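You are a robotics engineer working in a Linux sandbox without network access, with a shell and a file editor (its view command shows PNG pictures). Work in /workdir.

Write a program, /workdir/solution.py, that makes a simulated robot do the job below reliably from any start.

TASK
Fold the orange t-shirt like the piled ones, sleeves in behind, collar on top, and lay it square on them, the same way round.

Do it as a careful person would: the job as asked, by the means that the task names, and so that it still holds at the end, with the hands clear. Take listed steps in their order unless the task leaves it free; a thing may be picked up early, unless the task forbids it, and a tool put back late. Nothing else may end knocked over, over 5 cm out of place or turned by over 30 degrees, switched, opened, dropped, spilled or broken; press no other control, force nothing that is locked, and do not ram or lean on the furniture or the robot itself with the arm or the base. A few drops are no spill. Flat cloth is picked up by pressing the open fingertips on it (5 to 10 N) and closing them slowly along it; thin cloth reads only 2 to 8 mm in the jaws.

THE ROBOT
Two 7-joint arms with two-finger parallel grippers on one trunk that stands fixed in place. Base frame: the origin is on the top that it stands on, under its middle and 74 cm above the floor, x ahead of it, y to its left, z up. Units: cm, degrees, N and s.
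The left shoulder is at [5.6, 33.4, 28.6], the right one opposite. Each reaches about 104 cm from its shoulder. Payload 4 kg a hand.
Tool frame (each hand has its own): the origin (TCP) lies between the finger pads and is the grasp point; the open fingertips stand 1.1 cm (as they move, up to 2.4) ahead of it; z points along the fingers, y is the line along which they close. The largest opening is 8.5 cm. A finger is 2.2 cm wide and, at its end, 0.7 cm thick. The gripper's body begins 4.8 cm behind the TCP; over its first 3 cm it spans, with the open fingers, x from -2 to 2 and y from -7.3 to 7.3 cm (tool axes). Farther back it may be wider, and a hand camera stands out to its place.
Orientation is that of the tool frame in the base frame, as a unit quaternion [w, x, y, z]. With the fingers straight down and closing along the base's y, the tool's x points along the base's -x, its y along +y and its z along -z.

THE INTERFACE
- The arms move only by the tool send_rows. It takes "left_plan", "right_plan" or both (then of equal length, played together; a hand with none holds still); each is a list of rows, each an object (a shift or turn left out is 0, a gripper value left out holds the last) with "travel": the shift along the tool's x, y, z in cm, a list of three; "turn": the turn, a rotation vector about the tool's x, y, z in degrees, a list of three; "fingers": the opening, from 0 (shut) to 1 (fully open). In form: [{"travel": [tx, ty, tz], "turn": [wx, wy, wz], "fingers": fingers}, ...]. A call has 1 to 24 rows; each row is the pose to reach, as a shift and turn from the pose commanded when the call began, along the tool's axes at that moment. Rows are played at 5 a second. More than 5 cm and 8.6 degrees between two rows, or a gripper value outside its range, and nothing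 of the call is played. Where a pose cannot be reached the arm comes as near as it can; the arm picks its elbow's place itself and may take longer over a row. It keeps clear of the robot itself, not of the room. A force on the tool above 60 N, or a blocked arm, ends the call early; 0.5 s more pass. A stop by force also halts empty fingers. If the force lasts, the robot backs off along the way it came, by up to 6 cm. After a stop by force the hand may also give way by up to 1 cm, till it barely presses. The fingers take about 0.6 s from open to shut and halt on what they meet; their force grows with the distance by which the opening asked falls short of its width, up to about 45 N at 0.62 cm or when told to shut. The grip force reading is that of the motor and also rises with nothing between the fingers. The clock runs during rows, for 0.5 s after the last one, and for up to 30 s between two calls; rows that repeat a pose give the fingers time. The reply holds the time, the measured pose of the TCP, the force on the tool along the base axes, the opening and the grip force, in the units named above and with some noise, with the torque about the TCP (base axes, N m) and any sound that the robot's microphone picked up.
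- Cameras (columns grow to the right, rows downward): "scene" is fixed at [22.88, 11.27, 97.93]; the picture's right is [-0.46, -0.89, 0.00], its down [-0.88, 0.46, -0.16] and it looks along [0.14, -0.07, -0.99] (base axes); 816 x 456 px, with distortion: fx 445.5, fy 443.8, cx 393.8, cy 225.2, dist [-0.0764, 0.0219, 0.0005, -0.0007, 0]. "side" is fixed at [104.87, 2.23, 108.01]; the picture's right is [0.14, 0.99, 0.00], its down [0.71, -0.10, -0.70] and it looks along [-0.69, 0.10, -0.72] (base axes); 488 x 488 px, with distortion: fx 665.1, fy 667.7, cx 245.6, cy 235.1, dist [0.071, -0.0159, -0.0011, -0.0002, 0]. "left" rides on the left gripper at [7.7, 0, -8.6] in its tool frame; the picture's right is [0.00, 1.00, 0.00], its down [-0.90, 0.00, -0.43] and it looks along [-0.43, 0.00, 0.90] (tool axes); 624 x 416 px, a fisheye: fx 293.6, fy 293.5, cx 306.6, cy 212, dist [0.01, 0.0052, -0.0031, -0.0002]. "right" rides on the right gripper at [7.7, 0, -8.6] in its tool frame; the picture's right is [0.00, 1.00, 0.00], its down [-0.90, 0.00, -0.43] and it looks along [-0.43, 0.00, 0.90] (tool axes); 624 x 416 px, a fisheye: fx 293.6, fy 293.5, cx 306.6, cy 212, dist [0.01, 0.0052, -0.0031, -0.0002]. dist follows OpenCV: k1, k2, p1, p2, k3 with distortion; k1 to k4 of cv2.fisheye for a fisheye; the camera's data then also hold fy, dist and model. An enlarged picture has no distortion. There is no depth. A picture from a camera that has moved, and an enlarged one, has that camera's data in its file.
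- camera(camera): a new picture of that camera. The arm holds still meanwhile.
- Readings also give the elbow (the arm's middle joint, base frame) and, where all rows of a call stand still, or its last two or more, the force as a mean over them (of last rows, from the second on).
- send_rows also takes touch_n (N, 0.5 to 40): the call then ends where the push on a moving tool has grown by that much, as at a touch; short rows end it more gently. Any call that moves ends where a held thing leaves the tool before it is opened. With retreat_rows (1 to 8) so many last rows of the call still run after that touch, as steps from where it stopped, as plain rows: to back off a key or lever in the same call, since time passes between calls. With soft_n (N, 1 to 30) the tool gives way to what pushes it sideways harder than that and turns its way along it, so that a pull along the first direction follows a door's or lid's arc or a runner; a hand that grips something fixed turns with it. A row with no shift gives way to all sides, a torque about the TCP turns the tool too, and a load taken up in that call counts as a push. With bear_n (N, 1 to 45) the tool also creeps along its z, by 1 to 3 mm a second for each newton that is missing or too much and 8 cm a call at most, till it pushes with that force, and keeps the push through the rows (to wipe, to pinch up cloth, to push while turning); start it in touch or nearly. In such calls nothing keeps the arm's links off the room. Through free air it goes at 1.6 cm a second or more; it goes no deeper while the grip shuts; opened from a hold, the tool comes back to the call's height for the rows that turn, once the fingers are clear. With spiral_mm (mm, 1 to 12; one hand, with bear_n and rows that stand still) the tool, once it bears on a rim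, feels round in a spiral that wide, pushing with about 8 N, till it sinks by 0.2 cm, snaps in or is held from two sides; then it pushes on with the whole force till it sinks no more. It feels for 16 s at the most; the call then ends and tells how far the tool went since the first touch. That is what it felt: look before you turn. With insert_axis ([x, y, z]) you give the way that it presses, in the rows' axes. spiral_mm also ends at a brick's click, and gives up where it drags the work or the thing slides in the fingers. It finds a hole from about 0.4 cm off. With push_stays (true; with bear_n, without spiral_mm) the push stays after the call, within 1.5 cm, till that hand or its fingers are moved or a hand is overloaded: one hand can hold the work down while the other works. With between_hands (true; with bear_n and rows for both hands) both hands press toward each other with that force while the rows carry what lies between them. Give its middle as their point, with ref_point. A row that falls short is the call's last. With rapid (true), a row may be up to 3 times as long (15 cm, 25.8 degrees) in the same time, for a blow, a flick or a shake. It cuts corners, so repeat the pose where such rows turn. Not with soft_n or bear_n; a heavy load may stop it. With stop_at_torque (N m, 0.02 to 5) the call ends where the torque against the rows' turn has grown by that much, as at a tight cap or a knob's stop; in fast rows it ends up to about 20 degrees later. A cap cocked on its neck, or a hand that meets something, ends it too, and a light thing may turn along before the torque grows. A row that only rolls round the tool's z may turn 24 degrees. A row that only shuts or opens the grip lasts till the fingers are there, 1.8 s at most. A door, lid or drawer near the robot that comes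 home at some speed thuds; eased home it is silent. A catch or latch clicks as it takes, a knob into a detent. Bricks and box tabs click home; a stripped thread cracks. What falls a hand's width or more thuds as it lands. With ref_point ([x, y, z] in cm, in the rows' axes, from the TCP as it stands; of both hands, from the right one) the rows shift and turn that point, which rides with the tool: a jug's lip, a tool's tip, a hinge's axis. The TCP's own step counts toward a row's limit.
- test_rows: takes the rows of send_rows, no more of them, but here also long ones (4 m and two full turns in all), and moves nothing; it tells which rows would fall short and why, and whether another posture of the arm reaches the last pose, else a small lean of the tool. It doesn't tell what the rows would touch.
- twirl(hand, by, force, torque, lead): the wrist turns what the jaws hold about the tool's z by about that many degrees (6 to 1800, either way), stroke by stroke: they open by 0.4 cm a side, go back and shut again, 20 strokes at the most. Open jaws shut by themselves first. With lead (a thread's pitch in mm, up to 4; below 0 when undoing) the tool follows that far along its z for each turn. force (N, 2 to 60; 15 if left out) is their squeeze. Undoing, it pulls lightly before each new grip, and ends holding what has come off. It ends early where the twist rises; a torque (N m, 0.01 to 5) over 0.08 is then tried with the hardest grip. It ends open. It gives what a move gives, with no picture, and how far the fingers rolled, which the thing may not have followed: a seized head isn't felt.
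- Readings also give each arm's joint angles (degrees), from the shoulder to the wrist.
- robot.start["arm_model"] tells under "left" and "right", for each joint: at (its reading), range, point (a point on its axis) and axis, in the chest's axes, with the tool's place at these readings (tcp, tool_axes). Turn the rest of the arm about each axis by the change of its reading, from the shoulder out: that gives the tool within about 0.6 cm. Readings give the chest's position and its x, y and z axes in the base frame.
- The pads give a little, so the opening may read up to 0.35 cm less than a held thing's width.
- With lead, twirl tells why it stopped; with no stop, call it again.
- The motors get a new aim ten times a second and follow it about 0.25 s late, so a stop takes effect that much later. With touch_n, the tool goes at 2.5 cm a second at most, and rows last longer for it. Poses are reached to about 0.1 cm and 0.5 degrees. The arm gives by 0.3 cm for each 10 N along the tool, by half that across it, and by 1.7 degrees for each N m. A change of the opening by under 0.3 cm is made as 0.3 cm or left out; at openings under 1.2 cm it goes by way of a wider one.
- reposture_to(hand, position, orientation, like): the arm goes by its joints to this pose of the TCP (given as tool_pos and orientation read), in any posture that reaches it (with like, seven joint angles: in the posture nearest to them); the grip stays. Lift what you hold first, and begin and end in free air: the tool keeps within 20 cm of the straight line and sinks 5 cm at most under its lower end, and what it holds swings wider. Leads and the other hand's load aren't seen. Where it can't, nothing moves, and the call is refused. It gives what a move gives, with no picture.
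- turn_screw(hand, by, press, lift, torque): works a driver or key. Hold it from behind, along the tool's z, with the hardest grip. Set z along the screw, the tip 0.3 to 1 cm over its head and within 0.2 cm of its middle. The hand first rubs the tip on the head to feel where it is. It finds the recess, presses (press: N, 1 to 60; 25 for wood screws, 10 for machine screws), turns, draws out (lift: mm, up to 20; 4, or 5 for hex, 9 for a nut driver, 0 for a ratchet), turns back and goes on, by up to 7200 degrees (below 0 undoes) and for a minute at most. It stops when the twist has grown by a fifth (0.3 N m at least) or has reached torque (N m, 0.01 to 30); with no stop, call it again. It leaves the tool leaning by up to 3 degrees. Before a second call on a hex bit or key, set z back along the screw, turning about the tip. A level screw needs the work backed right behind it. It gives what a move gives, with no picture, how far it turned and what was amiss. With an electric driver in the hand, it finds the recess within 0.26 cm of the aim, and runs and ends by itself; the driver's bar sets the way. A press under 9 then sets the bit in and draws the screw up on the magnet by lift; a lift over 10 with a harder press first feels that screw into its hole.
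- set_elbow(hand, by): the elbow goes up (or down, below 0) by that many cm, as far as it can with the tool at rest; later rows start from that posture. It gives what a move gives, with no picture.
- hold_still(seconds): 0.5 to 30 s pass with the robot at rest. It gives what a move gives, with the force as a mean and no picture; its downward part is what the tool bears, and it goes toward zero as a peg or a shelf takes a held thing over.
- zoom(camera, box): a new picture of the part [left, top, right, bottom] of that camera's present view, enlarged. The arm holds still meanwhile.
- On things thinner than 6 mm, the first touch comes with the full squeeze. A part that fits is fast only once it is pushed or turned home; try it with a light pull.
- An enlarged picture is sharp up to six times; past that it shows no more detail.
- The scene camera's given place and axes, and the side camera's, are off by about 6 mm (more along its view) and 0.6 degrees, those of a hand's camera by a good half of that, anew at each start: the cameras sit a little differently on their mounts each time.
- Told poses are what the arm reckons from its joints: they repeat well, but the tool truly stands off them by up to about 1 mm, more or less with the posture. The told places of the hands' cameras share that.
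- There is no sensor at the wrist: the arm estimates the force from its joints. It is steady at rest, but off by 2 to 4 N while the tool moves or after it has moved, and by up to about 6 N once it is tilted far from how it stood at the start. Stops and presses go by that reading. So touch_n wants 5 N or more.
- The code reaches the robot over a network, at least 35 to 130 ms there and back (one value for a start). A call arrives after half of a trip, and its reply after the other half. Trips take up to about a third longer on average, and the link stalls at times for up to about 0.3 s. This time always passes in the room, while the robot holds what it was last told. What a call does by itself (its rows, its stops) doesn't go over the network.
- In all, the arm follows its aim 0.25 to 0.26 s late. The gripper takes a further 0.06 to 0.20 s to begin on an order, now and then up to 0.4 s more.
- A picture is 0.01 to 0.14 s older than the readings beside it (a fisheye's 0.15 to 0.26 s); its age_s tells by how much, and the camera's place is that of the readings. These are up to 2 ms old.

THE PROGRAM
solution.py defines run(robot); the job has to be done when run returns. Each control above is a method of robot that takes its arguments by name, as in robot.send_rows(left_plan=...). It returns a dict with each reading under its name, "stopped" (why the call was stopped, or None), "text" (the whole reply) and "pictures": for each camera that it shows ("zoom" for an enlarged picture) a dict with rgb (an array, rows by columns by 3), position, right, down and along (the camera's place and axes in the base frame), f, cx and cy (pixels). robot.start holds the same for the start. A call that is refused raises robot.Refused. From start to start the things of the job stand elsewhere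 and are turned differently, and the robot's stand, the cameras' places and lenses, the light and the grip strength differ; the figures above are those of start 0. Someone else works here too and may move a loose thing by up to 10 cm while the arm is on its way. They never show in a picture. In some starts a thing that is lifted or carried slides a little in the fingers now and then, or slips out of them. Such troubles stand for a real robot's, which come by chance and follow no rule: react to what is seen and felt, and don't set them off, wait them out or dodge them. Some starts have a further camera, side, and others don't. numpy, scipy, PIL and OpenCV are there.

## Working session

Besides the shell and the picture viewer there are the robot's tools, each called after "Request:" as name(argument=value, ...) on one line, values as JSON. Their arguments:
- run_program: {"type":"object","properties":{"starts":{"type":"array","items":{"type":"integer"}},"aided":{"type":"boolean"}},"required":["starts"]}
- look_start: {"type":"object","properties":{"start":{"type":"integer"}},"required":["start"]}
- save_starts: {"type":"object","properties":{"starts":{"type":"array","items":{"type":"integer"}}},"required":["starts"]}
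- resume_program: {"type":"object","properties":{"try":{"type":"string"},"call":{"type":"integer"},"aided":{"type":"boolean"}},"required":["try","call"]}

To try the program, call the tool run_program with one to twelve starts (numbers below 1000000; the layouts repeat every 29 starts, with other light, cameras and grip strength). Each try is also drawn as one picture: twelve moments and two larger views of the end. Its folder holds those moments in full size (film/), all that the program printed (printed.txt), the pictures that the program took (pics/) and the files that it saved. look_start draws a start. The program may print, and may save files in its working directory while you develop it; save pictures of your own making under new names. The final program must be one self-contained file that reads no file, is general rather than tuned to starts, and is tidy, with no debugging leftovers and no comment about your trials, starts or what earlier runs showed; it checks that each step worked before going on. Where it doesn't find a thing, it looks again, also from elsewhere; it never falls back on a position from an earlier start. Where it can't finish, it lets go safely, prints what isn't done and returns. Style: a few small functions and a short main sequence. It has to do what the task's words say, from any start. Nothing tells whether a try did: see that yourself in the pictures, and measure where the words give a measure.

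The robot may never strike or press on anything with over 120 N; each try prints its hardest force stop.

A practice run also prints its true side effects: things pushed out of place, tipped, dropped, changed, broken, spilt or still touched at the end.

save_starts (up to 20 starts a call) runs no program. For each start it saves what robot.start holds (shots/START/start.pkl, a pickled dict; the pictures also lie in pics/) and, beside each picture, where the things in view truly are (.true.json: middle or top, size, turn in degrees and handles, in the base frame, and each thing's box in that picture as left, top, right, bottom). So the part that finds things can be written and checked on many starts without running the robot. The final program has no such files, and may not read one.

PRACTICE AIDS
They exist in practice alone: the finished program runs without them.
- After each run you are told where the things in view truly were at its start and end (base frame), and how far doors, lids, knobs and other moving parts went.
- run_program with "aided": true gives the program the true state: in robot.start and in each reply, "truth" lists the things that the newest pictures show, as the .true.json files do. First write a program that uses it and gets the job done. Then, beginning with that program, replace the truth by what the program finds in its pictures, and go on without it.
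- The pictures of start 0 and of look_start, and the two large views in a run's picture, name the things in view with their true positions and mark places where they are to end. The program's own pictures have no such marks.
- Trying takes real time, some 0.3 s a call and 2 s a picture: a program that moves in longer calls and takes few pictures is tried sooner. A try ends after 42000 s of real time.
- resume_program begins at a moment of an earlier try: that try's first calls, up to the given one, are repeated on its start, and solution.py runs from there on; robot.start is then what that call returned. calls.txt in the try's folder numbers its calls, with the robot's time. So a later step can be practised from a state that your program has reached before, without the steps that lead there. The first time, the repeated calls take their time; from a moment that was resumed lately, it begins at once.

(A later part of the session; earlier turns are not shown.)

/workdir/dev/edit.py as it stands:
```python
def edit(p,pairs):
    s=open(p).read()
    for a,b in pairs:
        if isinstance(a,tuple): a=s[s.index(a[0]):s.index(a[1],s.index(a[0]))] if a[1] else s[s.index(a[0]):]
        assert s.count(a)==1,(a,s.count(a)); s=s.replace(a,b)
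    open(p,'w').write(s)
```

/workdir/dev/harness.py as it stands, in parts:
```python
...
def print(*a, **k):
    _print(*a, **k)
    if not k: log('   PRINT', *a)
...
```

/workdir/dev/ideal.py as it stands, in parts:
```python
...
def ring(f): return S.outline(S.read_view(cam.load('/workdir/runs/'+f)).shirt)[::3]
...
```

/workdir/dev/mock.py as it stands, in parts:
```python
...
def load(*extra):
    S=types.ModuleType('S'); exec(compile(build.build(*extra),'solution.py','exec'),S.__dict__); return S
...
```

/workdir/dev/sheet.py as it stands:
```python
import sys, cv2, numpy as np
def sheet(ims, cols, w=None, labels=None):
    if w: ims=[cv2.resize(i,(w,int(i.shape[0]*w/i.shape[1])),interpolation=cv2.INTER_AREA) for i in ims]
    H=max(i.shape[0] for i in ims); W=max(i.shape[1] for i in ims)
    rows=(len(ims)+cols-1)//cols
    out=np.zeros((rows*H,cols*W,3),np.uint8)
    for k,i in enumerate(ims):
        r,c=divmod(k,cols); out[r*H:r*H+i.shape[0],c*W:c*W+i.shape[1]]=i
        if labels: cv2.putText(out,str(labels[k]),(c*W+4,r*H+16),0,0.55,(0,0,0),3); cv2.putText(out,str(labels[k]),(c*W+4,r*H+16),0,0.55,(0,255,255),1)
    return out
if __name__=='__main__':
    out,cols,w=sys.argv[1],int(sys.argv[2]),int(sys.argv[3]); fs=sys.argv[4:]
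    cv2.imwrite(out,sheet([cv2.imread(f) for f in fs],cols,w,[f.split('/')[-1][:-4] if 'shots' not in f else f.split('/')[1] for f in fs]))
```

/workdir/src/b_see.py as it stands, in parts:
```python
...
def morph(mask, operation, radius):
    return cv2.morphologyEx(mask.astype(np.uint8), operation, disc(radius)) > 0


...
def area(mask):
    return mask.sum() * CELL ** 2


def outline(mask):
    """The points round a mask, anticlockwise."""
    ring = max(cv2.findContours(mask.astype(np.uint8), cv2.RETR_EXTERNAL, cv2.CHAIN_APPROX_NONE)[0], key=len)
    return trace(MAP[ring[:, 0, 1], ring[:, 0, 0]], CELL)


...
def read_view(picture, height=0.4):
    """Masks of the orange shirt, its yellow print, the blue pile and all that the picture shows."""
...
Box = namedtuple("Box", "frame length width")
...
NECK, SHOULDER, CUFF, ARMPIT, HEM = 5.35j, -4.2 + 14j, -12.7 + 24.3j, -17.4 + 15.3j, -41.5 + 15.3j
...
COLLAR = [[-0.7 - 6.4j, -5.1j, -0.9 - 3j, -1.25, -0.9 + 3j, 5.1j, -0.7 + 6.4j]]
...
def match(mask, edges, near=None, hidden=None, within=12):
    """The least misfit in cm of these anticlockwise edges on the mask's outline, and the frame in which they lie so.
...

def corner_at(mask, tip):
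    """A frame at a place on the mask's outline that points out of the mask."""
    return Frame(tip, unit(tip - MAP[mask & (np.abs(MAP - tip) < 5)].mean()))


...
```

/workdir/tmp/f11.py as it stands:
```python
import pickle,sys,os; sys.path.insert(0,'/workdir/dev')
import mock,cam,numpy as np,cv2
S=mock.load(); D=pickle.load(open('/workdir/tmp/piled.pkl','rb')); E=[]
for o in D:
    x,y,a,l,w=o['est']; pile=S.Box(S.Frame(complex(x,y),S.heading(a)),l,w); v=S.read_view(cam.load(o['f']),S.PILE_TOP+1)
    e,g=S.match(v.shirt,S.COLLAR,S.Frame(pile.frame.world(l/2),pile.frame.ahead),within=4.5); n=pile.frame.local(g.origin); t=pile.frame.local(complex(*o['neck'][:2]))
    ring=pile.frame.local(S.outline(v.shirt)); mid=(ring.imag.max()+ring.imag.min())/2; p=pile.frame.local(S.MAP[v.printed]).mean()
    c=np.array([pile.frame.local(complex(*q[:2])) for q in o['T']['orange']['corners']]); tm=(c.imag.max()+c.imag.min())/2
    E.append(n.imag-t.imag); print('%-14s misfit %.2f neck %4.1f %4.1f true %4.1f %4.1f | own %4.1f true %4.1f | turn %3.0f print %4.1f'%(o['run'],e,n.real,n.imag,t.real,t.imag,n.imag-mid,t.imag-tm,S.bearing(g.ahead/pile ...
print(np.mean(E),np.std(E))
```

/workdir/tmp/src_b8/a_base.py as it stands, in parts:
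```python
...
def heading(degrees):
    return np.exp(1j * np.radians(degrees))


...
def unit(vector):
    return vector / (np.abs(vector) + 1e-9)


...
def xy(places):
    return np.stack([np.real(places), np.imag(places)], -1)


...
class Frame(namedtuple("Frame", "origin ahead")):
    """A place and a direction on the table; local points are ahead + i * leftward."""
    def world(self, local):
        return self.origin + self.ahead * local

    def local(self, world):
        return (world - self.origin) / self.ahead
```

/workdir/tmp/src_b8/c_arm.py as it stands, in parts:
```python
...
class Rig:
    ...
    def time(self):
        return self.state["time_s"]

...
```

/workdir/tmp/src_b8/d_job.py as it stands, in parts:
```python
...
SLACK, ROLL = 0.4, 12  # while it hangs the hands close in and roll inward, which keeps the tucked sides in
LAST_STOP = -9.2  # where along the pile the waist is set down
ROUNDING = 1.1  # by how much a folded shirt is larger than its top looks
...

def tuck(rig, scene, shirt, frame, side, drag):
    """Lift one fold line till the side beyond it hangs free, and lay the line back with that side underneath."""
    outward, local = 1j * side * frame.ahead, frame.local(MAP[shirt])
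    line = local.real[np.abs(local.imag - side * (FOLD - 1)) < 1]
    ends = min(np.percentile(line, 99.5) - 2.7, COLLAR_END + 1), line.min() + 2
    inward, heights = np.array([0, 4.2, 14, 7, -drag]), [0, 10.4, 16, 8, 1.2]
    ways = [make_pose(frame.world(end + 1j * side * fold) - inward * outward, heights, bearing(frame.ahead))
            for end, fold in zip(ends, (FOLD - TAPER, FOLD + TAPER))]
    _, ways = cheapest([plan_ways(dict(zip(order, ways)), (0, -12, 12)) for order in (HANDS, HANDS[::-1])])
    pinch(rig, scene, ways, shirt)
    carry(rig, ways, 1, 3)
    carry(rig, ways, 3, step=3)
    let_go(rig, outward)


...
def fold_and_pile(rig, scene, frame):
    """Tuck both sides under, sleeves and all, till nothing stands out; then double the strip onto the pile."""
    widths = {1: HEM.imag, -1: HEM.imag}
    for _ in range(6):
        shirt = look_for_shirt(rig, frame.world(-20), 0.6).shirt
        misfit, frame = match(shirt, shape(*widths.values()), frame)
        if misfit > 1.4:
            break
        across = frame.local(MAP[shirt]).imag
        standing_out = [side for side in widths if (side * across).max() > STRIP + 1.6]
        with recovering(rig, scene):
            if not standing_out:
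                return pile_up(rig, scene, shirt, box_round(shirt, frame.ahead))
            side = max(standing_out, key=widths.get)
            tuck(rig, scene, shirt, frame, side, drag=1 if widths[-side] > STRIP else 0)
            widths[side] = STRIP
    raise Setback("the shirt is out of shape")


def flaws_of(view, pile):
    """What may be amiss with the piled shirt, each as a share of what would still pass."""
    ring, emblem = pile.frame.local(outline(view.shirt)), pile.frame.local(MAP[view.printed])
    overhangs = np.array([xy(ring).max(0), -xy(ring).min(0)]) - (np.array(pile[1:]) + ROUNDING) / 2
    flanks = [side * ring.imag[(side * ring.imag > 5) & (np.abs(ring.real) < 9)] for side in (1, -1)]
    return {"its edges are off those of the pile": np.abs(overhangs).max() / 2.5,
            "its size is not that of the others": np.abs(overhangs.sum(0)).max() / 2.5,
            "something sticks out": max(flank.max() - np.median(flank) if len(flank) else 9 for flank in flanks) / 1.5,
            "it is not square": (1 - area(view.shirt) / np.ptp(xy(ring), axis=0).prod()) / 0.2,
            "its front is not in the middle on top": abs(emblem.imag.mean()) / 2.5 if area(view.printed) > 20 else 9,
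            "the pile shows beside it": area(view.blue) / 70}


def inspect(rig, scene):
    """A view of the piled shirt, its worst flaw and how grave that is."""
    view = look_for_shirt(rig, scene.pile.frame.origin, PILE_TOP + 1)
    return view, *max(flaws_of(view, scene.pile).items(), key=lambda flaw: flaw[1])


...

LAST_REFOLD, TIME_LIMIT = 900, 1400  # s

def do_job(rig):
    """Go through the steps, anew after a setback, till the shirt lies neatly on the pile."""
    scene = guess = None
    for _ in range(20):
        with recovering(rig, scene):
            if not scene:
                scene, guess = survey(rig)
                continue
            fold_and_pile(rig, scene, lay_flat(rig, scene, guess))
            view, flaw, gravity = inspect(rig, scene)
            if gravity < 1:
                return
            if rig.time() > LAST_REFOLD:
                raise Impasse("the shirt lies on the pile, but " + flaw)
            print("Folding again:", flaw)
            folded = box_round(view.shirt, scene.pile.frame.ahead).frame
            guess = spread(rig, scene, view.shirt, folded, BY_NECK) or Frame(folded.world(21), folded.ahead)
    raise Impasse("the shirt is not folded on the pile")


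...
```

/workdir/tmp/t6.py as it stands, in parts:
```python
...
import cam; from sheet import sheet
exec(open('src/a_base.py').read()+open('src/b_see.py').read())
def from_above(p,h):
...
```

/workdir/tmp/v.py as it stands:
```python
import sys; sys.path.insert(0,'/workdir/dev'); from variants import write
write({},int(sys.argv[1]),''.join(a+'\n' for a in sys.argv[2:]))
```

View /workdir/tmp/a.png

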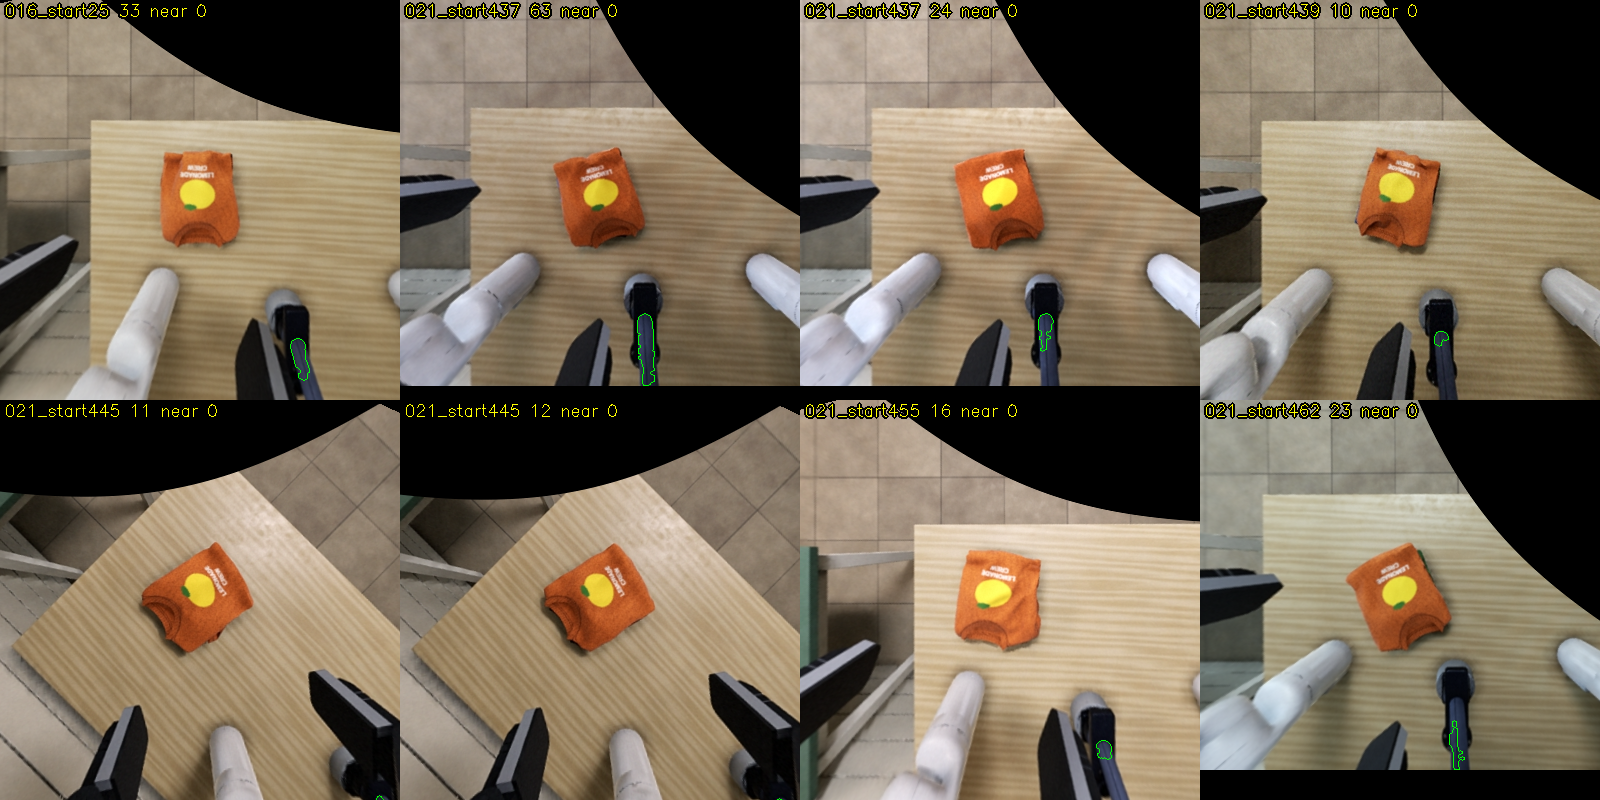

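```bash
cd /workdir; python3 - <<'E'
import sys; sys.path.insert(0,'/workdir/dev'); from edit import edit
edit('src/b_see.py',[('''def corner_at(mask, tip):''','''def find_collar(shirt, guess):
    """How unlike a collar the outline is near a guess (1 is too unlike), and the middle between its points."""
    misfit, collar = match(shirt, COLLAR, guess, within=4.5)
    return misfit / 0.6, collar.origin


def corner_at(mask, tip):''')])
edit('src/d_job.py',[('''def tuck(rig, scene''','''def centred(shirt, frame):
    """The frame swung about the middle of the hem till it runs through that of the collar."""
    unlikeness, neck = find_collar(shirt, frame)
    return Frame(neck, unit(neck - frame.world(HEM.real))) if unlikeness < 1 else frame


def tuck(rig, scene'''),
('''            break
        across = frame.local''','''            break
        frame = centred(shirt, frame)
        across = frame.local'''),
(('''    ring, emblem = pile.frame.local(outline''','''def inspect('''),'''    ring, beside = pile.frame.local(outline(view.shirt)), morph(view.shirt, cv2.MORPH_DILATE, 6)
    overhangs = np.array([xy(ring).max(0), -xy(ring).min(0)]) - (np.array(pile[1:]) + ROUNDING) / 2
    flanks = [side * ring.imag[(side * ring.imag > 5) & (np.abs(ring.real) < 9)] for side in (1, -1)]
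    unlikeness, neck = find_collar(view.shirt, Frame(pile.frame.world(pile.length / 2), pile.frame.ahead))
    return {"its edges are off those of the pile": np.abs(overhangs).max() / 2.5,
            "its size is not that of the others": np.abs(overhangs.sum(0)).max() / 2.5,
            "something sticks out": max(flank.max() - np.median(flank) if len(flank) else 9 for flank in flanks) / 1.5,
            "it is not square": (1 - area(view.shirt) / np.ptp(xy(ring), axis=0).prod()) / 0.2,
            "its front and collar do not show on top": unlikeness if area(view.printed) > 20 else 9,
            "its collar is off the middle": abs(pile.frame.local(neck).imag + np.diff(overhangs[:, 1])[0] / 2) / 2.5,
            "the pile shows beside it": area(view.blue & beside) / 70}


'''),
('''            if gravity < 1:
                return''','''            if gravity < np.interp(rig.time(), [FUSSY_TILL, LAST_REFOLD], [0.8, 1]):
                return'''),
("LAST_REFOLD, TIME_LIMIT = 900, 1400  # s","FUSSY_TILL, LAST_REFOLD, TIME_LIMIT = 350, 900, 1400  # s; while there is time, only a clear pass will do"),
])
E
sed -n '/^def flaws_of/,/^def run/p' src/d_job.py; python3 tmp/f11.py | cut -c1-14,62-
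```

```text
def flaws_of(view, pile):
    """What may be amiss with the piled shirt, each as a share of what would still pass."""
    ring, beside = pile.frame.local(outline(view.shirt)), morph(view.shirt, cv2.MORPH_DILATE, 6)
    overhangs = np.array([xy(ring).max(0), -xy(ring).min(0)]) - (np.array(pile[1:]) + ROUNDING) / 2
    flanks = [side * ring.imag[(side * ring.imag > 5) & (np.abs(ring.real) < 9)] for side in (1, -1)]
    unlikeness, neck = find_collar(view.shirt, Frame(pile.frame.world(pile.length / 2), pile.frame.ahead))
    return {"its edges are off those of the pile": np.abs(overhangs).max() / 2.5,
            "its size is not that of the others": np.abs(overhangs.sum(0)).max() / 2.5,
            "something sticks out": max(flank.max() - np.median(flank) if len(flank) else 9 for flank in flanks) / 1.5,
            "it is not square": (1 - area(view.shirt) / np.ptp(xy(ring), axis=0).prod()) / 0.2,
            "its front and collar do not show on top": unlikeness if area(view.printed) > 20 else 9,
            "its collar is off the middle": abs(pile.frame.local(neck).imag + np.diff(overhangs[:, 1])[0] / 2) / 2.5,
            "the pile shows beside it": area(view.blue & beside) / 70}


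def inspect(rig, scene):
    """A view of the piled shirt, its worst flaw and how grave that is."""
    view = look_for_shirt(rig, scene.pile.frame.origin, PILE_TOP + 1)
    return view, *max(flaws_of(view, scene.pile).items(), key=lambda flaw: flaw[1])


# ---------------------------------------------------------------- the job

FUSSY_TILL, LAST_REFOLD, TIME_LIMIT = 350, 900, 1400  # s; while there is time, only a clear pass will do


def do_job(rig):
    """Go through the steps, anew after a setback, till the shirt lies neatly on the pile."""
    scene = guess = None
    for _ in range(20):
        with recovering(rig, scene):
            if not scene:
                scene, guess = survey(rig)
                continue
            fold_and_pile(rig, scene, lay_flat(rig, scene, guess))
            view, flaw, gravity = inspect(rig, scene)
            if gravity < np.interp(rig.time(), [FUSSY_TILL, LAST_REFOLD], [0.8, 1]):
                return
            if rig.time() > LAST_REFOLD:
                raise Impasse("the shirt lies on the pile, but " + flaw)
            print("Folding again:", flaw)
            folded = box_round(view.shirt, scene.pile.frame.ahead).frame
            guess = spread(rig, scene, view.shirt, folded, BY_NECK) or Frame(folded.world(21), folded.ahead)
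    raise Impasse("the shirt is not folded on the pile")


def run(robot):
016_start17   n  1.1 true  0.2 | turn   3 print  0.0 0.40 0.49 0.56 0.57 0.21 0.43 0.00
016_start24   n  0.4 true  0.4 | turn   2 print -0.0 0.33 0.58 0.53 0.46 0.21 0.14 0.00
016_start25   n -0.3 true -0.3 | turn   1 print -0.0 0.46 0.26 0.55 0.50 0.26 0.13 0.00
016_start26   n -1.4 true -1.1 | turn  -2 print -1.3 0.81 0.78 0.66 0.73 0.19 0.55 0.00
016_start9    n -0.3 true -0.2 | turn  -3 print  0.0 0.69 0.41 0.26 0.48 0.32 0.14 0.00
017_start13   n -1.9 true -1.8 | turn   2 print -1.6 0.48 0.57 0.65 0.62 0.21 0.76 0.00
017_start19   n -1.7 true -0.9 | turn  -3 print -1.0 0.65 0.64 0.65 0.56 0.22 0.67 0.00
017_start23   n -0.6 true -0.0 | turn  -1 print  0.4 0.81 0.66 0.64 0.56 0.22 0.26 0.00
018_start1    n -1.6 true -1.2 | turn  -1 print -2.3 0.45 0.50 0.61 0.62 0.21 0.63 0.00
018_start28   n -2.2 true -1.2 | turn  -3 print -1.5 0.71 0.95 0.81 0.79 1.05 0.89 0.00
019_start414  n  0.6 true  0.7 | turn   0 print  1.0 0.18 0.19 0.48 0.57 0.21 0.23 0.00
019_start417  n  0.2 true -0.1 | turn   1 print -0.3 0.30 0.51 0.40 0.49 0.18 0.09 0.00
019_start420  n  0.2 true  0.5 | turn  -0 print -0.2 0.66 0.75 0.35 0.55 0.20 0.07 0.00
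019_start421  n -1.7 true -1.2 | turn   1 print -1.6 0.40 0.19 0.41 0.50 0.22 0.67 0.00
019_start428  n  0.4 true -0.0 | turn  -3 print  0.0 0.54 0.63 0.38 0.63 0.24 0.17 0.00
021_start437  n  1.5 true  1.4 | turn   5 print  1.8 0.67 0.37 0.44 0.56 0.24 0.59 0.00
021_start437  n  1.2 true  1.3 | turn   1 print  1.3 0.54 0.42 0.35 0.48 0.19 0.48 0.00
021_start439  n  1.8 true  2.3 | turn   5 print  1.6 0.53 0.45 0.27 0.43 0.38 0.73 0.00
021_start439  n -1.9 true -1.9 | turn  -4 print -1.0 0.33 0.32 0.45 0.52 0.58 0.78 0.00
021_start440  n -0.3 true  0.0 | turn  -4 print  0.2 0.56 0.36 0.65 0.60 0.17 0.10 0.00
021_start440  n  0.7 true  0.8 | turn   5 print  0.8 0.56 0.48 0.65 0.61 0.41 0.27 0.00
021_start445  n -1.6 true -1.7 | turn   3 print -1.4 0.68 0.69 0.58 0.63 0.18 0.65 0.00
021_start445  n -1.0 true -1.0 | turn   2 print -2.2 0.58 0.45 0.32 0.43 0.18 0.39 0.00
021_start455  n -3.2 true -3.4 | turn  -8 print -2.4 0.56 0.89 0.80 0.70 0.30 1.27 0.00
021_start462  n  1.3 true  1.2 | turn   1 print  0.2 0.57 0.64 0.36 0.45 0.19 0.51 0.00
0.087473596889
```

```bash
cd /workdir; python3 - <<'E'
import sys; sys.path.insert(0,'/workdir/dev'); from edit import edit
edit('src/d_job.py',[('''    unlikeness, neck = find_collar(view.shirt, Frame(pile.frame.world(pile.length / 2), pile.frame.ahead))
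''','''    unlikeness, neck = find_collar(view.shirt, Frame(pile.frame.world(pile.length / 2), pile.frame.ahead))
    middle = (ring.imag.min() + ring.imag.max()) / 2
'''),("abs(pile.frame.local(neck).imag + np.diff(overhangs[:, 1])[0] / 2) / 2.5","abs(pile.frame.local(neck).imag - middle) / 2.5")])
E
ls runs/021_start437 | head; head -12 runs/021_start437/calls.txt | cut -c1-400; cat dev/replay.py | head -40; ls runs/021_start437/film | head -30
```

```text
calls.txt
film
film.png
log.txt
pics
printed.txt
solution.py
1 7.9 s reposture_to
2 16.0 s reposture_to
3 16.1 s camera
4 16.1 s camera
5 19.2 s send_rows
6 19.3 s camera
7 29.5 s send_rows
8 29.5 s camera
9 34.5 s send_rows
10 34.5 s camera
11 36.0 s send_rows
12 37.7 s send_rows
import sys; sys.path.insert(0,'/workdir/dev')
from world import *; import cam,json; from rows import recover; from sheet import sheet; from tops import grid
KEY=np.array([HALF[7],np.conj(HALF[7]),np.conj(HALF[4]),HALF[4],-1.7])
def replay(run,n0,n1,mode='flat',draw=True,hang=False,**k):
    L=recover(run); W=World(**k); c=W.c; i=int(run.split('start')[1])
    b=[t for t in json.load(open(f'/workdir/shots/{i}/pics/000_scene.true.json'))['things'] if 'blue' in t['name']][0]; W.pile=(complex(*b['centre'][:2]),np.exp(1j*np.radians(b['yaw']+90)))
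    for e in L[:n0]:
        for h,(p,R) in e.get('end',{}).items(): W.h[h].set(p,R); W.h[h].w=W.h[h].wg=e['w'][h]
    T=L[n0-1]['truth']; z=T[:,0]+1j*T[:,1]; a=z[4]-(z[0]+z[1])/2; a/=abs(a); up=((z[0]-z[1])/a).imag>0; c.flat(z[4]+1.7*a,a,up)
    ims=[]; errs=[]; last=None
    for e in L[n0-1:n1]:
        if 'rows' in e and e['rows']:
            W.play(e['rows'],bool(e['touch']),.7)
            if 'press' in e['what'] and not e['touch']:
                pass
        elif 'truth' in e and ('look_at' in e['what'] or hang and 'side' in e['pic']) and (last is None or np.abs(e['truth']-last).max()>1.5):
            last=e['truth']; mine=np.array([W.at(q) for q in KEY]); errs.append(np.linalg.norm(mine-last,axis=1))
            if draw:
                p=cam.load(e['pic'])
                if 'side' in e['pic']:
                    real=p['rgb'][...,::-1].copy(); px=cam.project(p,c.x); d=(c.x-p['position'])@np.array(p['along']); m,*A=c.draw(np.c_[px,-d],488,488); me=(real*.6).astype(np.uint8); me[m]=c.colours(*A)[:,::-1]
                    u,v=np.clip(px.mean(0).astype(int),150,338); ims.append([cv2.resize(q[v-150:v+150,u-150:u+150],(256,256)) for q in (real,me)])
                else:
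                    x,y=last[:,:2].mean(0).round().astype(int); ims.append([grid(cam.top(p,(x-32,x+32),(y-32,y+32),4,.5),(x-32,x+32),(y-32,y+32),4),W.picture(centre=complex(x,y),S=4,half=32)])
    return ims,errs
CASES=[('013_start20',56,124),('013_start10',92,108),('013_start5',88,116)]
if __name__=='__main__':
    for r,a,b in CASES: print([(e['n'],e['what'].split('/')[-2][:6]) for e in recover(r) if 'look_at' in e['what'] and 'pic' in e])
00_0s.png
01_47s.png
02_93s.png
03_124s.png
04_192s.png
05_241s.png
06_309s.png
07_379s.png
08_414s.png
09_440s.png
10_475s.png
11_492s.png
```

```bash
cd /workdir; sed -n 24,200p dev/mock.py
```

```text
    for a in heading(np.arange(-45,45,.5)):
        q=xy(S.MAP[::2,::2][top[::2,::2]]/a); lo,hi=q.min(0),q.max(0); r=xy(ring/a); e=np.minimum(np.abs(r-lo),np.abs(r-hi)).min(1).mean()
        if best is None or e<best[0]: best=e,complex(*(lo+hi)/2)*a,a,*(hi-lo)/2
    return best[1:]
class Out(BaseException): pass
class Mock:
    class Refused(Exception): pass
    def __init__(s,S,i,k,layers,begin):
        s.S=S; s.start=pickle.load(open(f'/workdir/shots/{i%29}/start.pkl','rb')); s.st={a:v for a,v in s.start.items() if a!='pictures'}
        tr=json.load(open(f'/workdir/shots/{i%29}/pics/000_scene.true.json'))['things']; b=[t for t in tr if 'blue' in t['name']][0]
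        s.top,s.foreign=pickle.load(open('/workdir/tmp/tables.pkl','rb'))[STAND[i%29]]; S.find_table=lambda p:(s.top,s.foreign); S.from_above=s.above
        s.w=w=Bench(layers=layers,**k); w.pile=(complex(*b['centre'][:2]),heading(b['yaw']+90)); s.pile=S.Frame(*w.pile); w.top=rect(S,s.top); w.wall=73 if STAND[i%29]=='C' else None
        s.stand=STAND[i%29]; s.wa=np.degrees(np.angle(w.top[1]))%90+90
        o=tr[0]; ctr=complex(*o['centre'][:2]); tip=complex(*o['own_corners'][3][:2]); c=w.c
        c.x[:]=heap(k,i%4); z=c.x[:,0]+1j*c.x[:,1]; z-=z.mean(); s1=complex(*w.at(-15+22j)[:2])-complex(*c.x[:,:2].mean(0)); c.x[:,:2]=xy((z-s1)*S.unit(tip-ctr)/S.unit(s1)+tip+2*S.unit(tip-ctr))
        if begin=='flat':
            sc=S.Scene([]); sc.place_pile(S.Box(s.pile,22,18)); T=sc.folding[0]; j=sc.folding[1].argmin(); c.flat(T.origin[j,0],T.ahead[j,0],True)
        c.x[:,2]+=4.2*np.array([w.ground(p)>0 for p in c.x]); w.wait(1)
        s.arm={h:Arm(m) for h,m in s.start['arm_model'].items()}; s.q={h:np.radians(s.st[h+'_joint angles']) for h in HANDS}
        s.film=[]; s.worst={}; s.cpu=0; s.notes=[]; s.n=0; s.clock=time.process_time()
    def R(s,h): return Rot.from_quat(np.roll(s.st[h+'_orientation'],-1))
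    def begin(s):
        d=time.process_time()-s.clock; s.cpu+=d; s.w.wait(min(d,2)); s.st['stopped']=None; s.n+=1
        if s.w.t>s.TMAX: raise Out()
    def end(s,**k):
        for h,H in s.w.h.items():
            s.st[h+'_tool_pos']=list(H.goal[:,3]); s.st[h+'_orientation']=list(np.roll(Rot.from_matrix(H.goal[:,:3]).as_quat(),1)); s.st[h+'_grip_width']=min(.05+.3*H.layers,1) if H.grab else H.w
        for h in HANDS: s.st[h+'_joint angles']=list(np.degrees(s.q[h]))
        s.st['time_s']=s.w.t; s.clock=time.process_time(); return dict(s.st,text='',**k)
    def reposture_to(s,hand,position,orientation,like=None):
        s.begin(); s.w.h[hand].set(np.array(position),Rot.from_quat(np.roll(orientation,-1))); s.w.t+=4; q=np.radians(like); R=Rot.from_quat(np.roll(orientation,-1)).as_matrix()
        if s.n>3: s.notes.append('~%s%s%d'%(hand[0],s.where()[-3][:4],np.degrees(s.q[hand][2])))
        q=min((q+np.eye(7)[6]*a for a in np.arange(-2.8,2.9,.4)),key=lambda q:np.linalg.norm(s.arm[hand].fk(q)[1]-R))
        for _ in range(40): q=s.arm[hand].step(q,np.array(position),R,bias=lambda q,a:-.3*np.eye(7)[2]*q[2])
        s.q[hand]=q; return s.end()
    def hold_still(s,seconds): s.begin(); s.w.wait(seconds); return s.end()
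    def audit(s,goal):
        S=s.S; B={}; st=dict(s.st)
        for h,(p,R,_) in goal.items(): st[h+'_tool_pos']=p; st[h+'_orientation']=np.roll(R.as_quat(),1)
        for h in S.HANDS:
            r=S.Rig.__new__(S.Rig); r.state=st; r.yaw={h:S.bearing(complex(*(st[h+'_tool_pos']-r.tool(h)[1].apply([0,0,31]))[:2])-S.BASE[h])}; Q=r.pose(h); k,B[h]=S.posture(h,Q); s.note('strain',k[0],(h,Q.round()))
            if s.w.wall: s.note('wall',B[h][0,:10,0].max()+3,h)
        s.note('clash',-S.gaps(B['left'],B['right'])[0,0],'')
    def audit2(s):
        B={}
        for h in HANDS:
            p,R,_,J=s.arm[h].fk(s.q[h]); hb=s.S.HAND_BALLS; L=np.array([a+t*(J[3]-a) for a in (J[5],J[1]) for t in (.25,.5,.75,1)])
            B[h]=np.r_[np.c_[p+2.4*R[:,2]+hb[:,:3]@R.T,hb[:,3]],np.c_[L,np.full(8,5.2)]][None]
            z=B[h][0,:,0]+1j*B[h][0,:,1]
            if s.stand=='A': s.note('back',((z-(6+33j))/heading(s.wa)).real.max()+5.2,h[0])
            s.note('post',-s.S.gaps(B[h][:,:13],s.S.FIXED_BALLS[None])[0,0],h[0])
        s.note('meet',-s.S.gaps(B['left'],B['right'])[0,0],'')
    def where(s):
        f=sys._getframe(1); st=[]
        while f:
            if f.f_code.co_filename=='solution.py' and f.f_code.co_name not in ('call','move','run','lay_flat','picture'): st.append(f.f_code.co_name[:6])
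            f=f.f_back
        return st[::-1]
    def note(s,k,v,what):
        if v<={'strain':8,'wall':70,'clash':-1,'elbow':80,'limit':-.5,'back':19,'meet':-1.5,'post':0}[k]: return
        k=k[0]+':'+'/'.join(s.where()[-3:])
        if v>s.worst.get(k,(-99,))[0]: s.worst[k]=(round(float(v)),s.n,what if isinstance(what,str) else what[0][0]+str(what[1].astype(int).tolist()).replace(' ',''))
    def send_rows(s,left_plan=None,right_plan=None,touch_n=None,bear_n=None,**k):
        s.begin(); plans={h:p for h,p in (('left',left_plan),('right',right_plan)) if p}; json.dumps(plans)
        if all('travel' not in r for p in plans.values() for r in p): return s.end()
        assert len({len(p) for p in plans.values()})==1 and all(len(p)<=24 for p in plans.values())
        base={h:(np.array(s.st[h+'_tool_pos']),s.R(h)) for h in plans}; last=dict(base); R_=[]
        for rows in zip(*plans.values()):
            goal={}
            for h,r in zip(plans,rows):
                p0,R0=base[h]; p=p0+R0.apply(r['travel']); R=R0*Rot.from_rotvec(r['turn'],degrees=True); a,Ra=last[h]; last[h]=p,R
                assert np.linalg.norm(p-a)<=5 and np.degrees((Ra.inv()*R).magnitude())<=8.6,(p-a,np.degrees((Ra.inv()*R).magnitude())); assert 0<=r.get('fingers',0)<=1
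                goal[h]=(p,R,r['fingers']*8.5 if 'fingers' in r else None)
            R_.append(goal); touch_n or s.audit(goal)
            for h,(p,R,_) in goal.items():
                q=s.q[h]=s.arm[h].step(s.q[h],p,R.as_matrix(),n=3); s.note('elbow',abs(np.degrees(q[2])),h[0]); m=np.degrees(np.maximum(q-s.arm[h].hi,s.arm[h].lo-q)); s.note('limit',m.max(),h[0]+str(m.argmax()+1))
            touch_n or s.audit2()
        if getattr(s.S,'SLIP',None) and s.op==s.S.SLIP[0] and s.w.h[s.S.SLIP[1]].grab and s.st[s.S.SLIP[1]+'_tool_pos'][2]>s.S.SLIP[2]: s.w.h[s.S.SLIP[1]].grab=None; s.w.h[s.S.SLIP[1]].w=0; s.S.SLIP=None; R_=R_[:1]
        had={h for h,H in s.w.h.items() if H.grab}
        if s.w.play(R_,bool(touch_n)): s.st['stopped']='touch'
        for h,H in s.w.h.items():
            if H.grab and h not in had: s.notes.append('%s@%s'%(h[0],str(np.unique(np.round(H.grab[4]/5)*5)[:3]).replace(' ','').replace('.','')))
        return s.end()
    def camera(s,camera):
        s.begin()
        if camera in ('scene','side'): return s.end(pictures={})
        R=s.R(camera); pic={k:v for k,v in s.start['pictures'][camera].items() if k!='rgb'}
        pic.update(position=np.array(s.st[camera+'_tool_pos'])+R.apply([7.7,0,-8.6]),right=R.apply([0,1,0]),down=R.apply([-.902,0,-.431]),along=R.apply([-.431,0,.902]),x=s.w.c.x.copy())
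        if pic['position'][2]>35 and (not s.film or np.abs(s.lastx-pic['x']).max()>1.5): s.shot(); s.lastx=pic['x']
        s.end(); return dict(pictures={camera:pic},text='',stopped=None)
    def shot(s):
        pic=dict(position=np.array([30,0,3000.]),x=s.w.c.x); im=s.above(pic,0,False)[...,::-1]
        o=(s.w.c.x.max(0)+s.w.c.x.min(0))/2; r,c=int(np.clip((o[0]+20)*4,140,340)),int(np.clip((o[1]+90)*4,140,580))
        s.film.append((im[r-140:r+140,c-140:c+140][::-1,::-1].copy(),'%d %s'%(s.n,s.op+('x%d'%s.w.c.crossings())*bool(s.w.c.crossings()))))
    op=''
    def above(s,pic,height,clip=True):
        S=s.S; im=np.where(s.top[...,None],np.uint8([190,165,120]),np.uint8([150,135,115])); C=pic['position']; c=s.w.c
        def px(Q): q=C+(Q-C)*((C[2]-height)/np.maximum(C[2]-Q[...,2:],1)); return (q[...,1::-1]-[-90,-20])*4
        shape=s.pile.world(np.array([-11.2-9.2j,-11.2+9.2j,9.5+9.2j,11.2+5.3j,9.3+2j,9.3-2j,11.2-5.3j,9.5-9.2j])); cv2.fillPoly(im,[np.rint(4*px(np.c_[xy(shape),np.full(8,3.)])).astype(np.int32)],(50,100,170),shift=2)
        x=pic['x']; m,uv,n,front,pos=c.draw(np.c_[px(x),x[:,2]],480,720,x); col=c.colours(uv,n,front,pos); ok=(pos[:,2]>-1)|~s.top[m]; col=np.where(ok[:,None],col,im[m]); im[m]=col
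        Z=np.zeros(m.shape,np.float32); Z[m]=pos[:,2]; ao=np.clip(cv2.dilate(Z,np.ones((3,3)))-Z,0,1.2)*m; im=im*(1-.4*ao/1.2)[...,None]
        if clip:
            p=cam.project(pic,np.dstack([S.MAP.real,S.MAP.imag,np.full(S.MAP.shape,height)])[::2,::2]); ok=(p[...,0]>0)&(p[...,0]<624)&(p[...,1]>0)&(p[...,1]<416)&~((p[...,1]>290)&(np.abs(p[...,0]-307)<190))
            im=im*ok.repeat(2,0).repeat(2,1)[...,None]
        return im.astype(np.uint8)
    def score(s):
        b=s.w; uv,n,front,pos=b.heights(); q=(pos[:,0]+1j*pos[:,1]-b.pile[0])/b.pile[1]
        e=np.array([q.real.max()-11.45,-q.real.min()-11.45,q.imag.max()-9.45,-q.imag.min()-9.45]); top=front&(uv.real>-27)&(np.abs(uv.imag)<12)
        if top.sum()<10: return 'BAD none'
        lo,hi=np.percentile(q.imag[top],[1,99]); st=max(lo-q.imag.min(),q.imag.max()-hi); neck=(complex(*b.at(-1.7)[:2])-b.pile[0])/b.pile[1]
        ok=np.abs(e).max()<2.5 and abs(np.ptp(q.real)-22.9)<2.5 and abs(np.ptp(q.imag)-18.9)<2.5 and st<1.6 and abs(neck.imag)<2.5 and top.mean()>.85
        return '%s z%.1f L%.1f W%.1f s%.1f e%s top%.2f'%('GOOD' if ok else 'BAD',pos[:,2].max()-4.2,np.ptp(q.real),np.ptp(q.imag),st,str(e.round(1).tolist()).replace(' ',''),top.mean())
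def trial(i,kw):
    kw=dict(kw); V=kw.pop('V',0); k=CL[kw.pop('cloth',i%len(CL))]; layers=kw.pop('layers','all'); begin=kw.pop('begin',''); Mock.TMAX=kw.pop('TMAX',450); extra=kw.pop('extra',())
    S=load(*extra); S.__dict__.update(kw); m=Mock(S,i,k,layers,begin); t=time.time()
    S.print=lambda *a,**k:print(*a,**k) if k else m.notes.append('<'+' '.join(map(str,a))+'>')
    bc=S.broad_corner
    def bc2(scene,shirt):
        if m.n>20: return bc(scene,shirt)
        p=complex(*m.w.at(-15+22j)[:2]); return S.outermost(scene,shirt,lambda r:-np.abs(r-p))
    S.broad_corner=bc2; pinch=S.pinch; init=S.Rig.__init__
    def init2(r,robot): init(r,robot); m.rig=r
    S.Rig.__init__=init2
    def pinch2(rig,scene,ways,*a,**k):
        m.op=sys._getframe(1).f_code.co_name[:6]; m.w.layers=layers if m.op=='pile_u' else 'top'; m.w.c.p['ghost']=m.op!='pile_u'; m.notes.append('|%s %.0f/%.0f'%(m.op,m.cost,sum(S.posture(h,w)[0].sum() for h,w in ways.items()))); return pinch(rig,scene,ways,*a,**k)
    S.pinch=pinch2; ch=S.cheapest
    def ch2(r):
        r=ch(r)
        if sys._getframe(1).f_code.co_name not in ('best_pair',): m.cost=r[0]
        return r
    S.cheapest=ch2
    if kw.get('STOP'):
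        def stop(*a): m.notes.append('<FLAT>'); raise Out()
        setattr(S,kw['STOP'],stop)
    try: S.run(m)
    except Out: m.notes.append('<TMAX>')
    except Exception:
        import traceback; traceback.print_exc(limit=-4)
    m.shot(); pickle.dump(m.film,open(f'/workdir/tmp/film{i}.pkl','wb'))
    print(i,STAND[i%29],m.score(),'t%d act%d cpu%.0f wall%d'%(m.w.t,m.w.active,m.cpu,time.time()-t),' '.join(n for n in m.notes if V or '@' not in n)[:400],('\n      '+' '.join('%s=%d#%d%s'%(k,*v) for k,v in m.worst.items())) if m.worst else '',flush=True)
def show(ids,cols=10,w=150,out='/workdir/tmp/a.png'):
    ims,labs=[],[]
    for i in ids:
        F=pickle.load(open(f'/workdir/tmp/film{i}.pkl','rb'))[:-1]; F=F+[(F[0][0]*0,'')]*(-len(F)%cols)
        ims+=[f for f,_ in F]; labs+=[('%d:'%i if j==0 else '')+l.split(' ')[-1] for j,(_,l) in enumerate(F)]
    cv2.imwrite(out,sheet(ims,cols,w,labs))
if __name__=='__main__':
    os.chdir('/workdir/tmp'); kw={a.split('=')[0]:eval(a.split('=',1)[1]) for a in sys.argv[1:] if '=' in a}; ids=[int(a) for a in sys.argv[1:] if '=' not in a]; cols=kw.pop('cols',10)
    with Pool(2,maxtasksperchild=1) as p: p.starmap(trial,[(i,kw) for i in ids],1)
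    show(ids,cols,1500//cols)
```

```bash
cd /workdir; timeout 560 python3 dev/mock.py 3 6 12 18 "begin='flat'" TMAX=330 "extra=('harness.py',)" 2>&1 | cut -c1-420; awk 'length>120' src/*.py
```

```text
6 B GOOD z5.9 L23.0 W19.3 s0.8 e[-0.9,0.9,-0.9,1.3] top0.90 t221 act102 cpu14 wall44 |tuck 1/0 |tuck 3/0 |pile_u 0/0 ~runwi39 <Folding again: its edges are off those of the pile> |spread 31/0 ~runwi-34 |spread 31/0 |tuck 1/0 |tuck 3/0 ~runwi-40 |pile_u 0/0 ~runwi36 <The shirt lies folded on the pile.> 
      c:hover_/travel/_logge=0#45 m:hover_/travel/_logge=-1#45 c:pinch/press_/_logge=-1#48
3 A GOOD z3.5 L24.1 W19.4 s0.8 e[-1.0,2.2,-0.0,0.5] top0.97 t229 act99 cpu10 wall65 |tuck 3/0 |tuck 1/0 ~lunwi64 |pile_u 0/0 ~runwi-112 <Folding again: its edges are off those of the pile> |spread 28/4 ~lunwi-46 |spread 30/12 |tuck 2/0 |tuck 1/0 ~lunwi41 ~runwi-43 |pile_u 0/0 <The shirt lies folded on the pile.> 
      e:look_a/travel/_logge=113#64r
12 C BAD z-1.4 L42.7 W26.8 s5.7 e[31.1,-11.3,29.7,-21.8] top0.61 t335 act154 cpu20 wall69 |tuck 1/0 |tuck 1/0 |pile_u 0/4 <Folding again: its edges are off those of the pile> |spread 23/2 |draw_o 4/1 |open_o 5/1 ~lunwi-44 |spread 27/4 ~runwi42 |spread 15/0 |spread 21/1 |tuck 1/0 |tuck 1/0 |pile_u 0/6 <TMAX> 
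18 B BAD z-1.5 L19.3 W41.4 s15.1 e[-9.0,5.5,42.9,-20.4] top0.62 t332 act154 cpu18 wall67 |tuck 0/0 |tuck 2/0 ~runwi-35 |pile_u 0/1 ~lunwi49 ~runwi34 <Folding again: its edges are off those of the pile> |spread 32/0 |spread 24/0 |tuck 0/0 ~runwi-36 |tuck 2/0 |pile_u 0/1 ~lunwi36 <Folding again: its edges are off those of the pile> |spread 31/0 |spread 24/0 |tuck 0/0 |tuck 2/0 ~runwi-56 <TMAX> 
```

```bash
cd /workdir; cat > tmp/f13.py <<'E'
import pickle,sys,os; sys.path.insert(0,'/workdir/dev')
import mock,cam,numpy as np,cv2
S=mock.load(); D=pickle.load(open('/workdir/tmp/piled.pkl','rb')); E=[]
for o in D:
    x,y,a,l,w=o['est']; pile=S.Box(S.Frame(complex(x,y),S.heading(a)),l,w); p=cam.load(o['f']); v=S.read_view(p,S.PILE_TOP+1); ring=pile.frame.local(S.outline(v.shirt))
    ov=np.array([S.xy(ring).max(0),-S.xy(ring).min(0)])-(np.array(pile[1:])+S.ROUNDING)/2
    b=o['T']['blue']; A=S.heading(b['yaw']+90); A*=np.sign((pile.frame.ahead/A).real); T=S.Frame(complex(*b['centre'][:2]),A); r=T.local(S.outline(v.shirt)); tv=np.array([S.xy(r).max(0),-S.xy(r).min(0)])-[11.45,9.45]
    c=T.local(np.array([complex(*q[:2]) for q in o['T']['orange']['corners']])); n=T.local(complex(*o['neck'][:2]))
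    E.append([l,w,*ov.T.ravel(),*tv.T.ravel(),n.real+1.1-11.45,-c.real.min()-11.45,c.imag.max()-9.45,-c.imag.min()-9.45]); print('%-13s'%o['run'],('%4.1f %4.1f |'+' %4.1f'*4+' |'+' %4.1f'*4+' |'+' %4.1f'*4)%tuple(E[-1]),'cam %.0f %.0f'%tuple(S.xy(T.local(complex(*p['position'][:2])))))
E=np.array(E)[10:]; print(np.round(E.mean(0),2)); print(np.round(E.std(0),2))
E
python3 tmp/f13.py
```

```text
016_start17   21.7 18.3 |  0.2  1.0 -0.5  0.9 | -0.3  1.4 -1.0  1.9 | -0.4 -0.4 -0.6 -0.5 cam -2 -2
016_start24   21.2 17.8 |  0.8  0.6 -0.2 -0.7 |  1.0 -0.2 -0.6 -0.4 |  0.4  0.3 -0.9 -0.9 cam 1 -1
016_start25   22.0 17.8 | -0.4  1.0  1.2 -0.6 | -0.5  1.6  1.7 -0.7 | -0.1  1.1 -0.1 -1.2 cam -14 6
016_start26   21.7 18.2 |  0.4  0.3 -0.1  2.0 |  0.1  0.2  0.7  1.6 | -0.2 -0.1 -0.1  0.9 cam -8 4
016_start9    21.5 17.7 | -0.7  1.7  0.3 -0.3 | -1.0  1.7  0.4 -0.4 | -2.0  0.5 -0.5 -0.8 cam 9 7
017_start13   21.6 17.7 | -1.1  1.2  0.9  0.5 | -1.1  1.1  1.5 -0.2 | -1.7  0.2  0.3  0.1 cam -4 -3
017_start19   21.7 18.1 | -0.8  0.5 -0.0  1.6 | -0.9  0.5  0.4  1.4 | -1.4  0.4 -1.1  1.9 cam -6 -5
017_start23   21.9 18.1 | -1.0  0.4  2.0 -0.4 | -1.1  0.6  2.4 -0.4 | -1.1  0.0  1.0 -0.4 cam -13 6
018_start1    21.7 17.9 |  0.6  0.7  0.1  1.1 |  0.3  0.9  0.9  0.3 | -0.2 -0.1 -1.2  0.9 cam -0 0
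018_start28   21.8 18.1 |  1.8  0.6  0.6  0.8 |  1.6  0.8  0.5  1.2 |  2.3 -0.6 -0.7  0.7 cam -0 -0
019_start414  21.8 18.0 |  0.5  0.0 -0.1 -0.0 |  0.6 -0.1 -0.1  0.2 | -0.0 -1.0 -0.8 -0.7 cam 0 -0
019_start417  21.8 18.2 |  0.2  0.4  0.5  0.8 |  0.1  0.4  0.4  1.2 | -0.5 -0.0 -0.0 -0.3 cam -0 -1
019_start420  21.7 18.1 |  0.2  1.7  0.3  1.0 | -0.4  2.2 -0.0  1.6 | -0.4  0.5 -0.8  0.8 cam -1 -0
019_start421  21.7 18.1 | -1.0  0.8  0.1  0.4 | -1.3  1.0  0.4  0.4 | -1.6  0.3 -0.9  0.3 cam -9 2
019_start428  21.8 17.6 |  0.3  0.5  0.2  1.4 |  0.3  0.4  0.1  1.3 | -0.6 -0.4 -1.0 -0.6 cam -2 15
021_start437  21.6 17.8 | -0.2  0.6  1.7 -0.8 | -0.8  1.0  2.3 -1.4 | -0.7  0.4  0.9 -1.5 cam -6 11
021_start437  21.7 17.7 |  0.3  0.7  1.3 -0.5 | -0.2  1.1  2.0 -1.3 | -0.4  0.1  0.6 -1.1 cam -6 11
021_start439  21.9 18.3 |  0.5  0.3  0.2 -1.3 |  0.1  0.7  0.6 -1.2 | -0.5 -0.2 -0.3 -1.5 cam -7 4
021_start439  21.9 18.3 |  0.3  0.1  0.0 -0.8 | -0.0  0.5  0.5 -0.8 |  0.3 -0.2  0.3 -1.9 cam -7 4
021_start440  21.8 17.9 | -0.8  1.4  0.4  0.6 | -1.8  2.3  0.2  0.7 | -1.4  1.5 -0.4  0.6 cam -12 4
021_start440  21.7 18.0 | -1.0  1.2  1.4 -0.2 | -2.0  2.0  1.4 -0.0 | -2.3  0.7  0.5 -1.0 cam -11 4
021_start445  22.0 18.1 |  0.4  1.3  1.7 -0.3 |  0.1  1.9  1.8 -0.0 | -0.2  0.0  1.0 -0.1 cam -1 -0
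021_start445  22.0 18.2 | -0.3  1.5  0.5  0.5 | -0.8  2.1  0.7  0.7 | -0.7  0.4  0.2  0.4 cam -1 -0
021_start455  21.8 17.8 |  0.1  1.0  0.8  1.4 | -0.1  1.2  0.9  1.3 |  0.0  0.7  1.0  0.6 cam -14 4
021_start462  21.8 17.6 |  0.1  1.1  0.2  1.4 |  0.0  1.4  0.1  1.5 | -0.3  0.7 -0.1  1.3 cam -4 14
[ 2.180e+01  1.798e+01 -3.000e-02  8.300e-01  6.100e-01  2.300e-01
 -4.100e-01  1.210e+00  7.600e-01  2.700e-01 -6.200e-01  2.200e-01
  1.000e-02 -3.200e-01]
[0.11 0.23 0.5  0.5  0.6  0.84 0.74 0.73 0.75 1.01 0.65 0.57 0.68 0.94]
```

```bash
cd /workdir; sed -i 's/^LAST_STOP = -9.2/LAST_STOP = -8.7/' src/d_job.py; python3 tmp/v.py 6500; python3 -c "
import ast;s=open('/workdir/solution.py').read();ast.parse(s);print(len(s.split('\n')));print(s[-200:])"; rm -rf tmp/src_b9; cp -r src tmp/src_b9
```

```text
1333
og(v)
    try: _run(robot)
    except _Out: print('wall')
    except Exception:
        import traceback; log(traceback.format_exc()); print('EXC')
WALL = 6000
VARIANTS = {}
WALL = 6500
VARIANTS = {}
```

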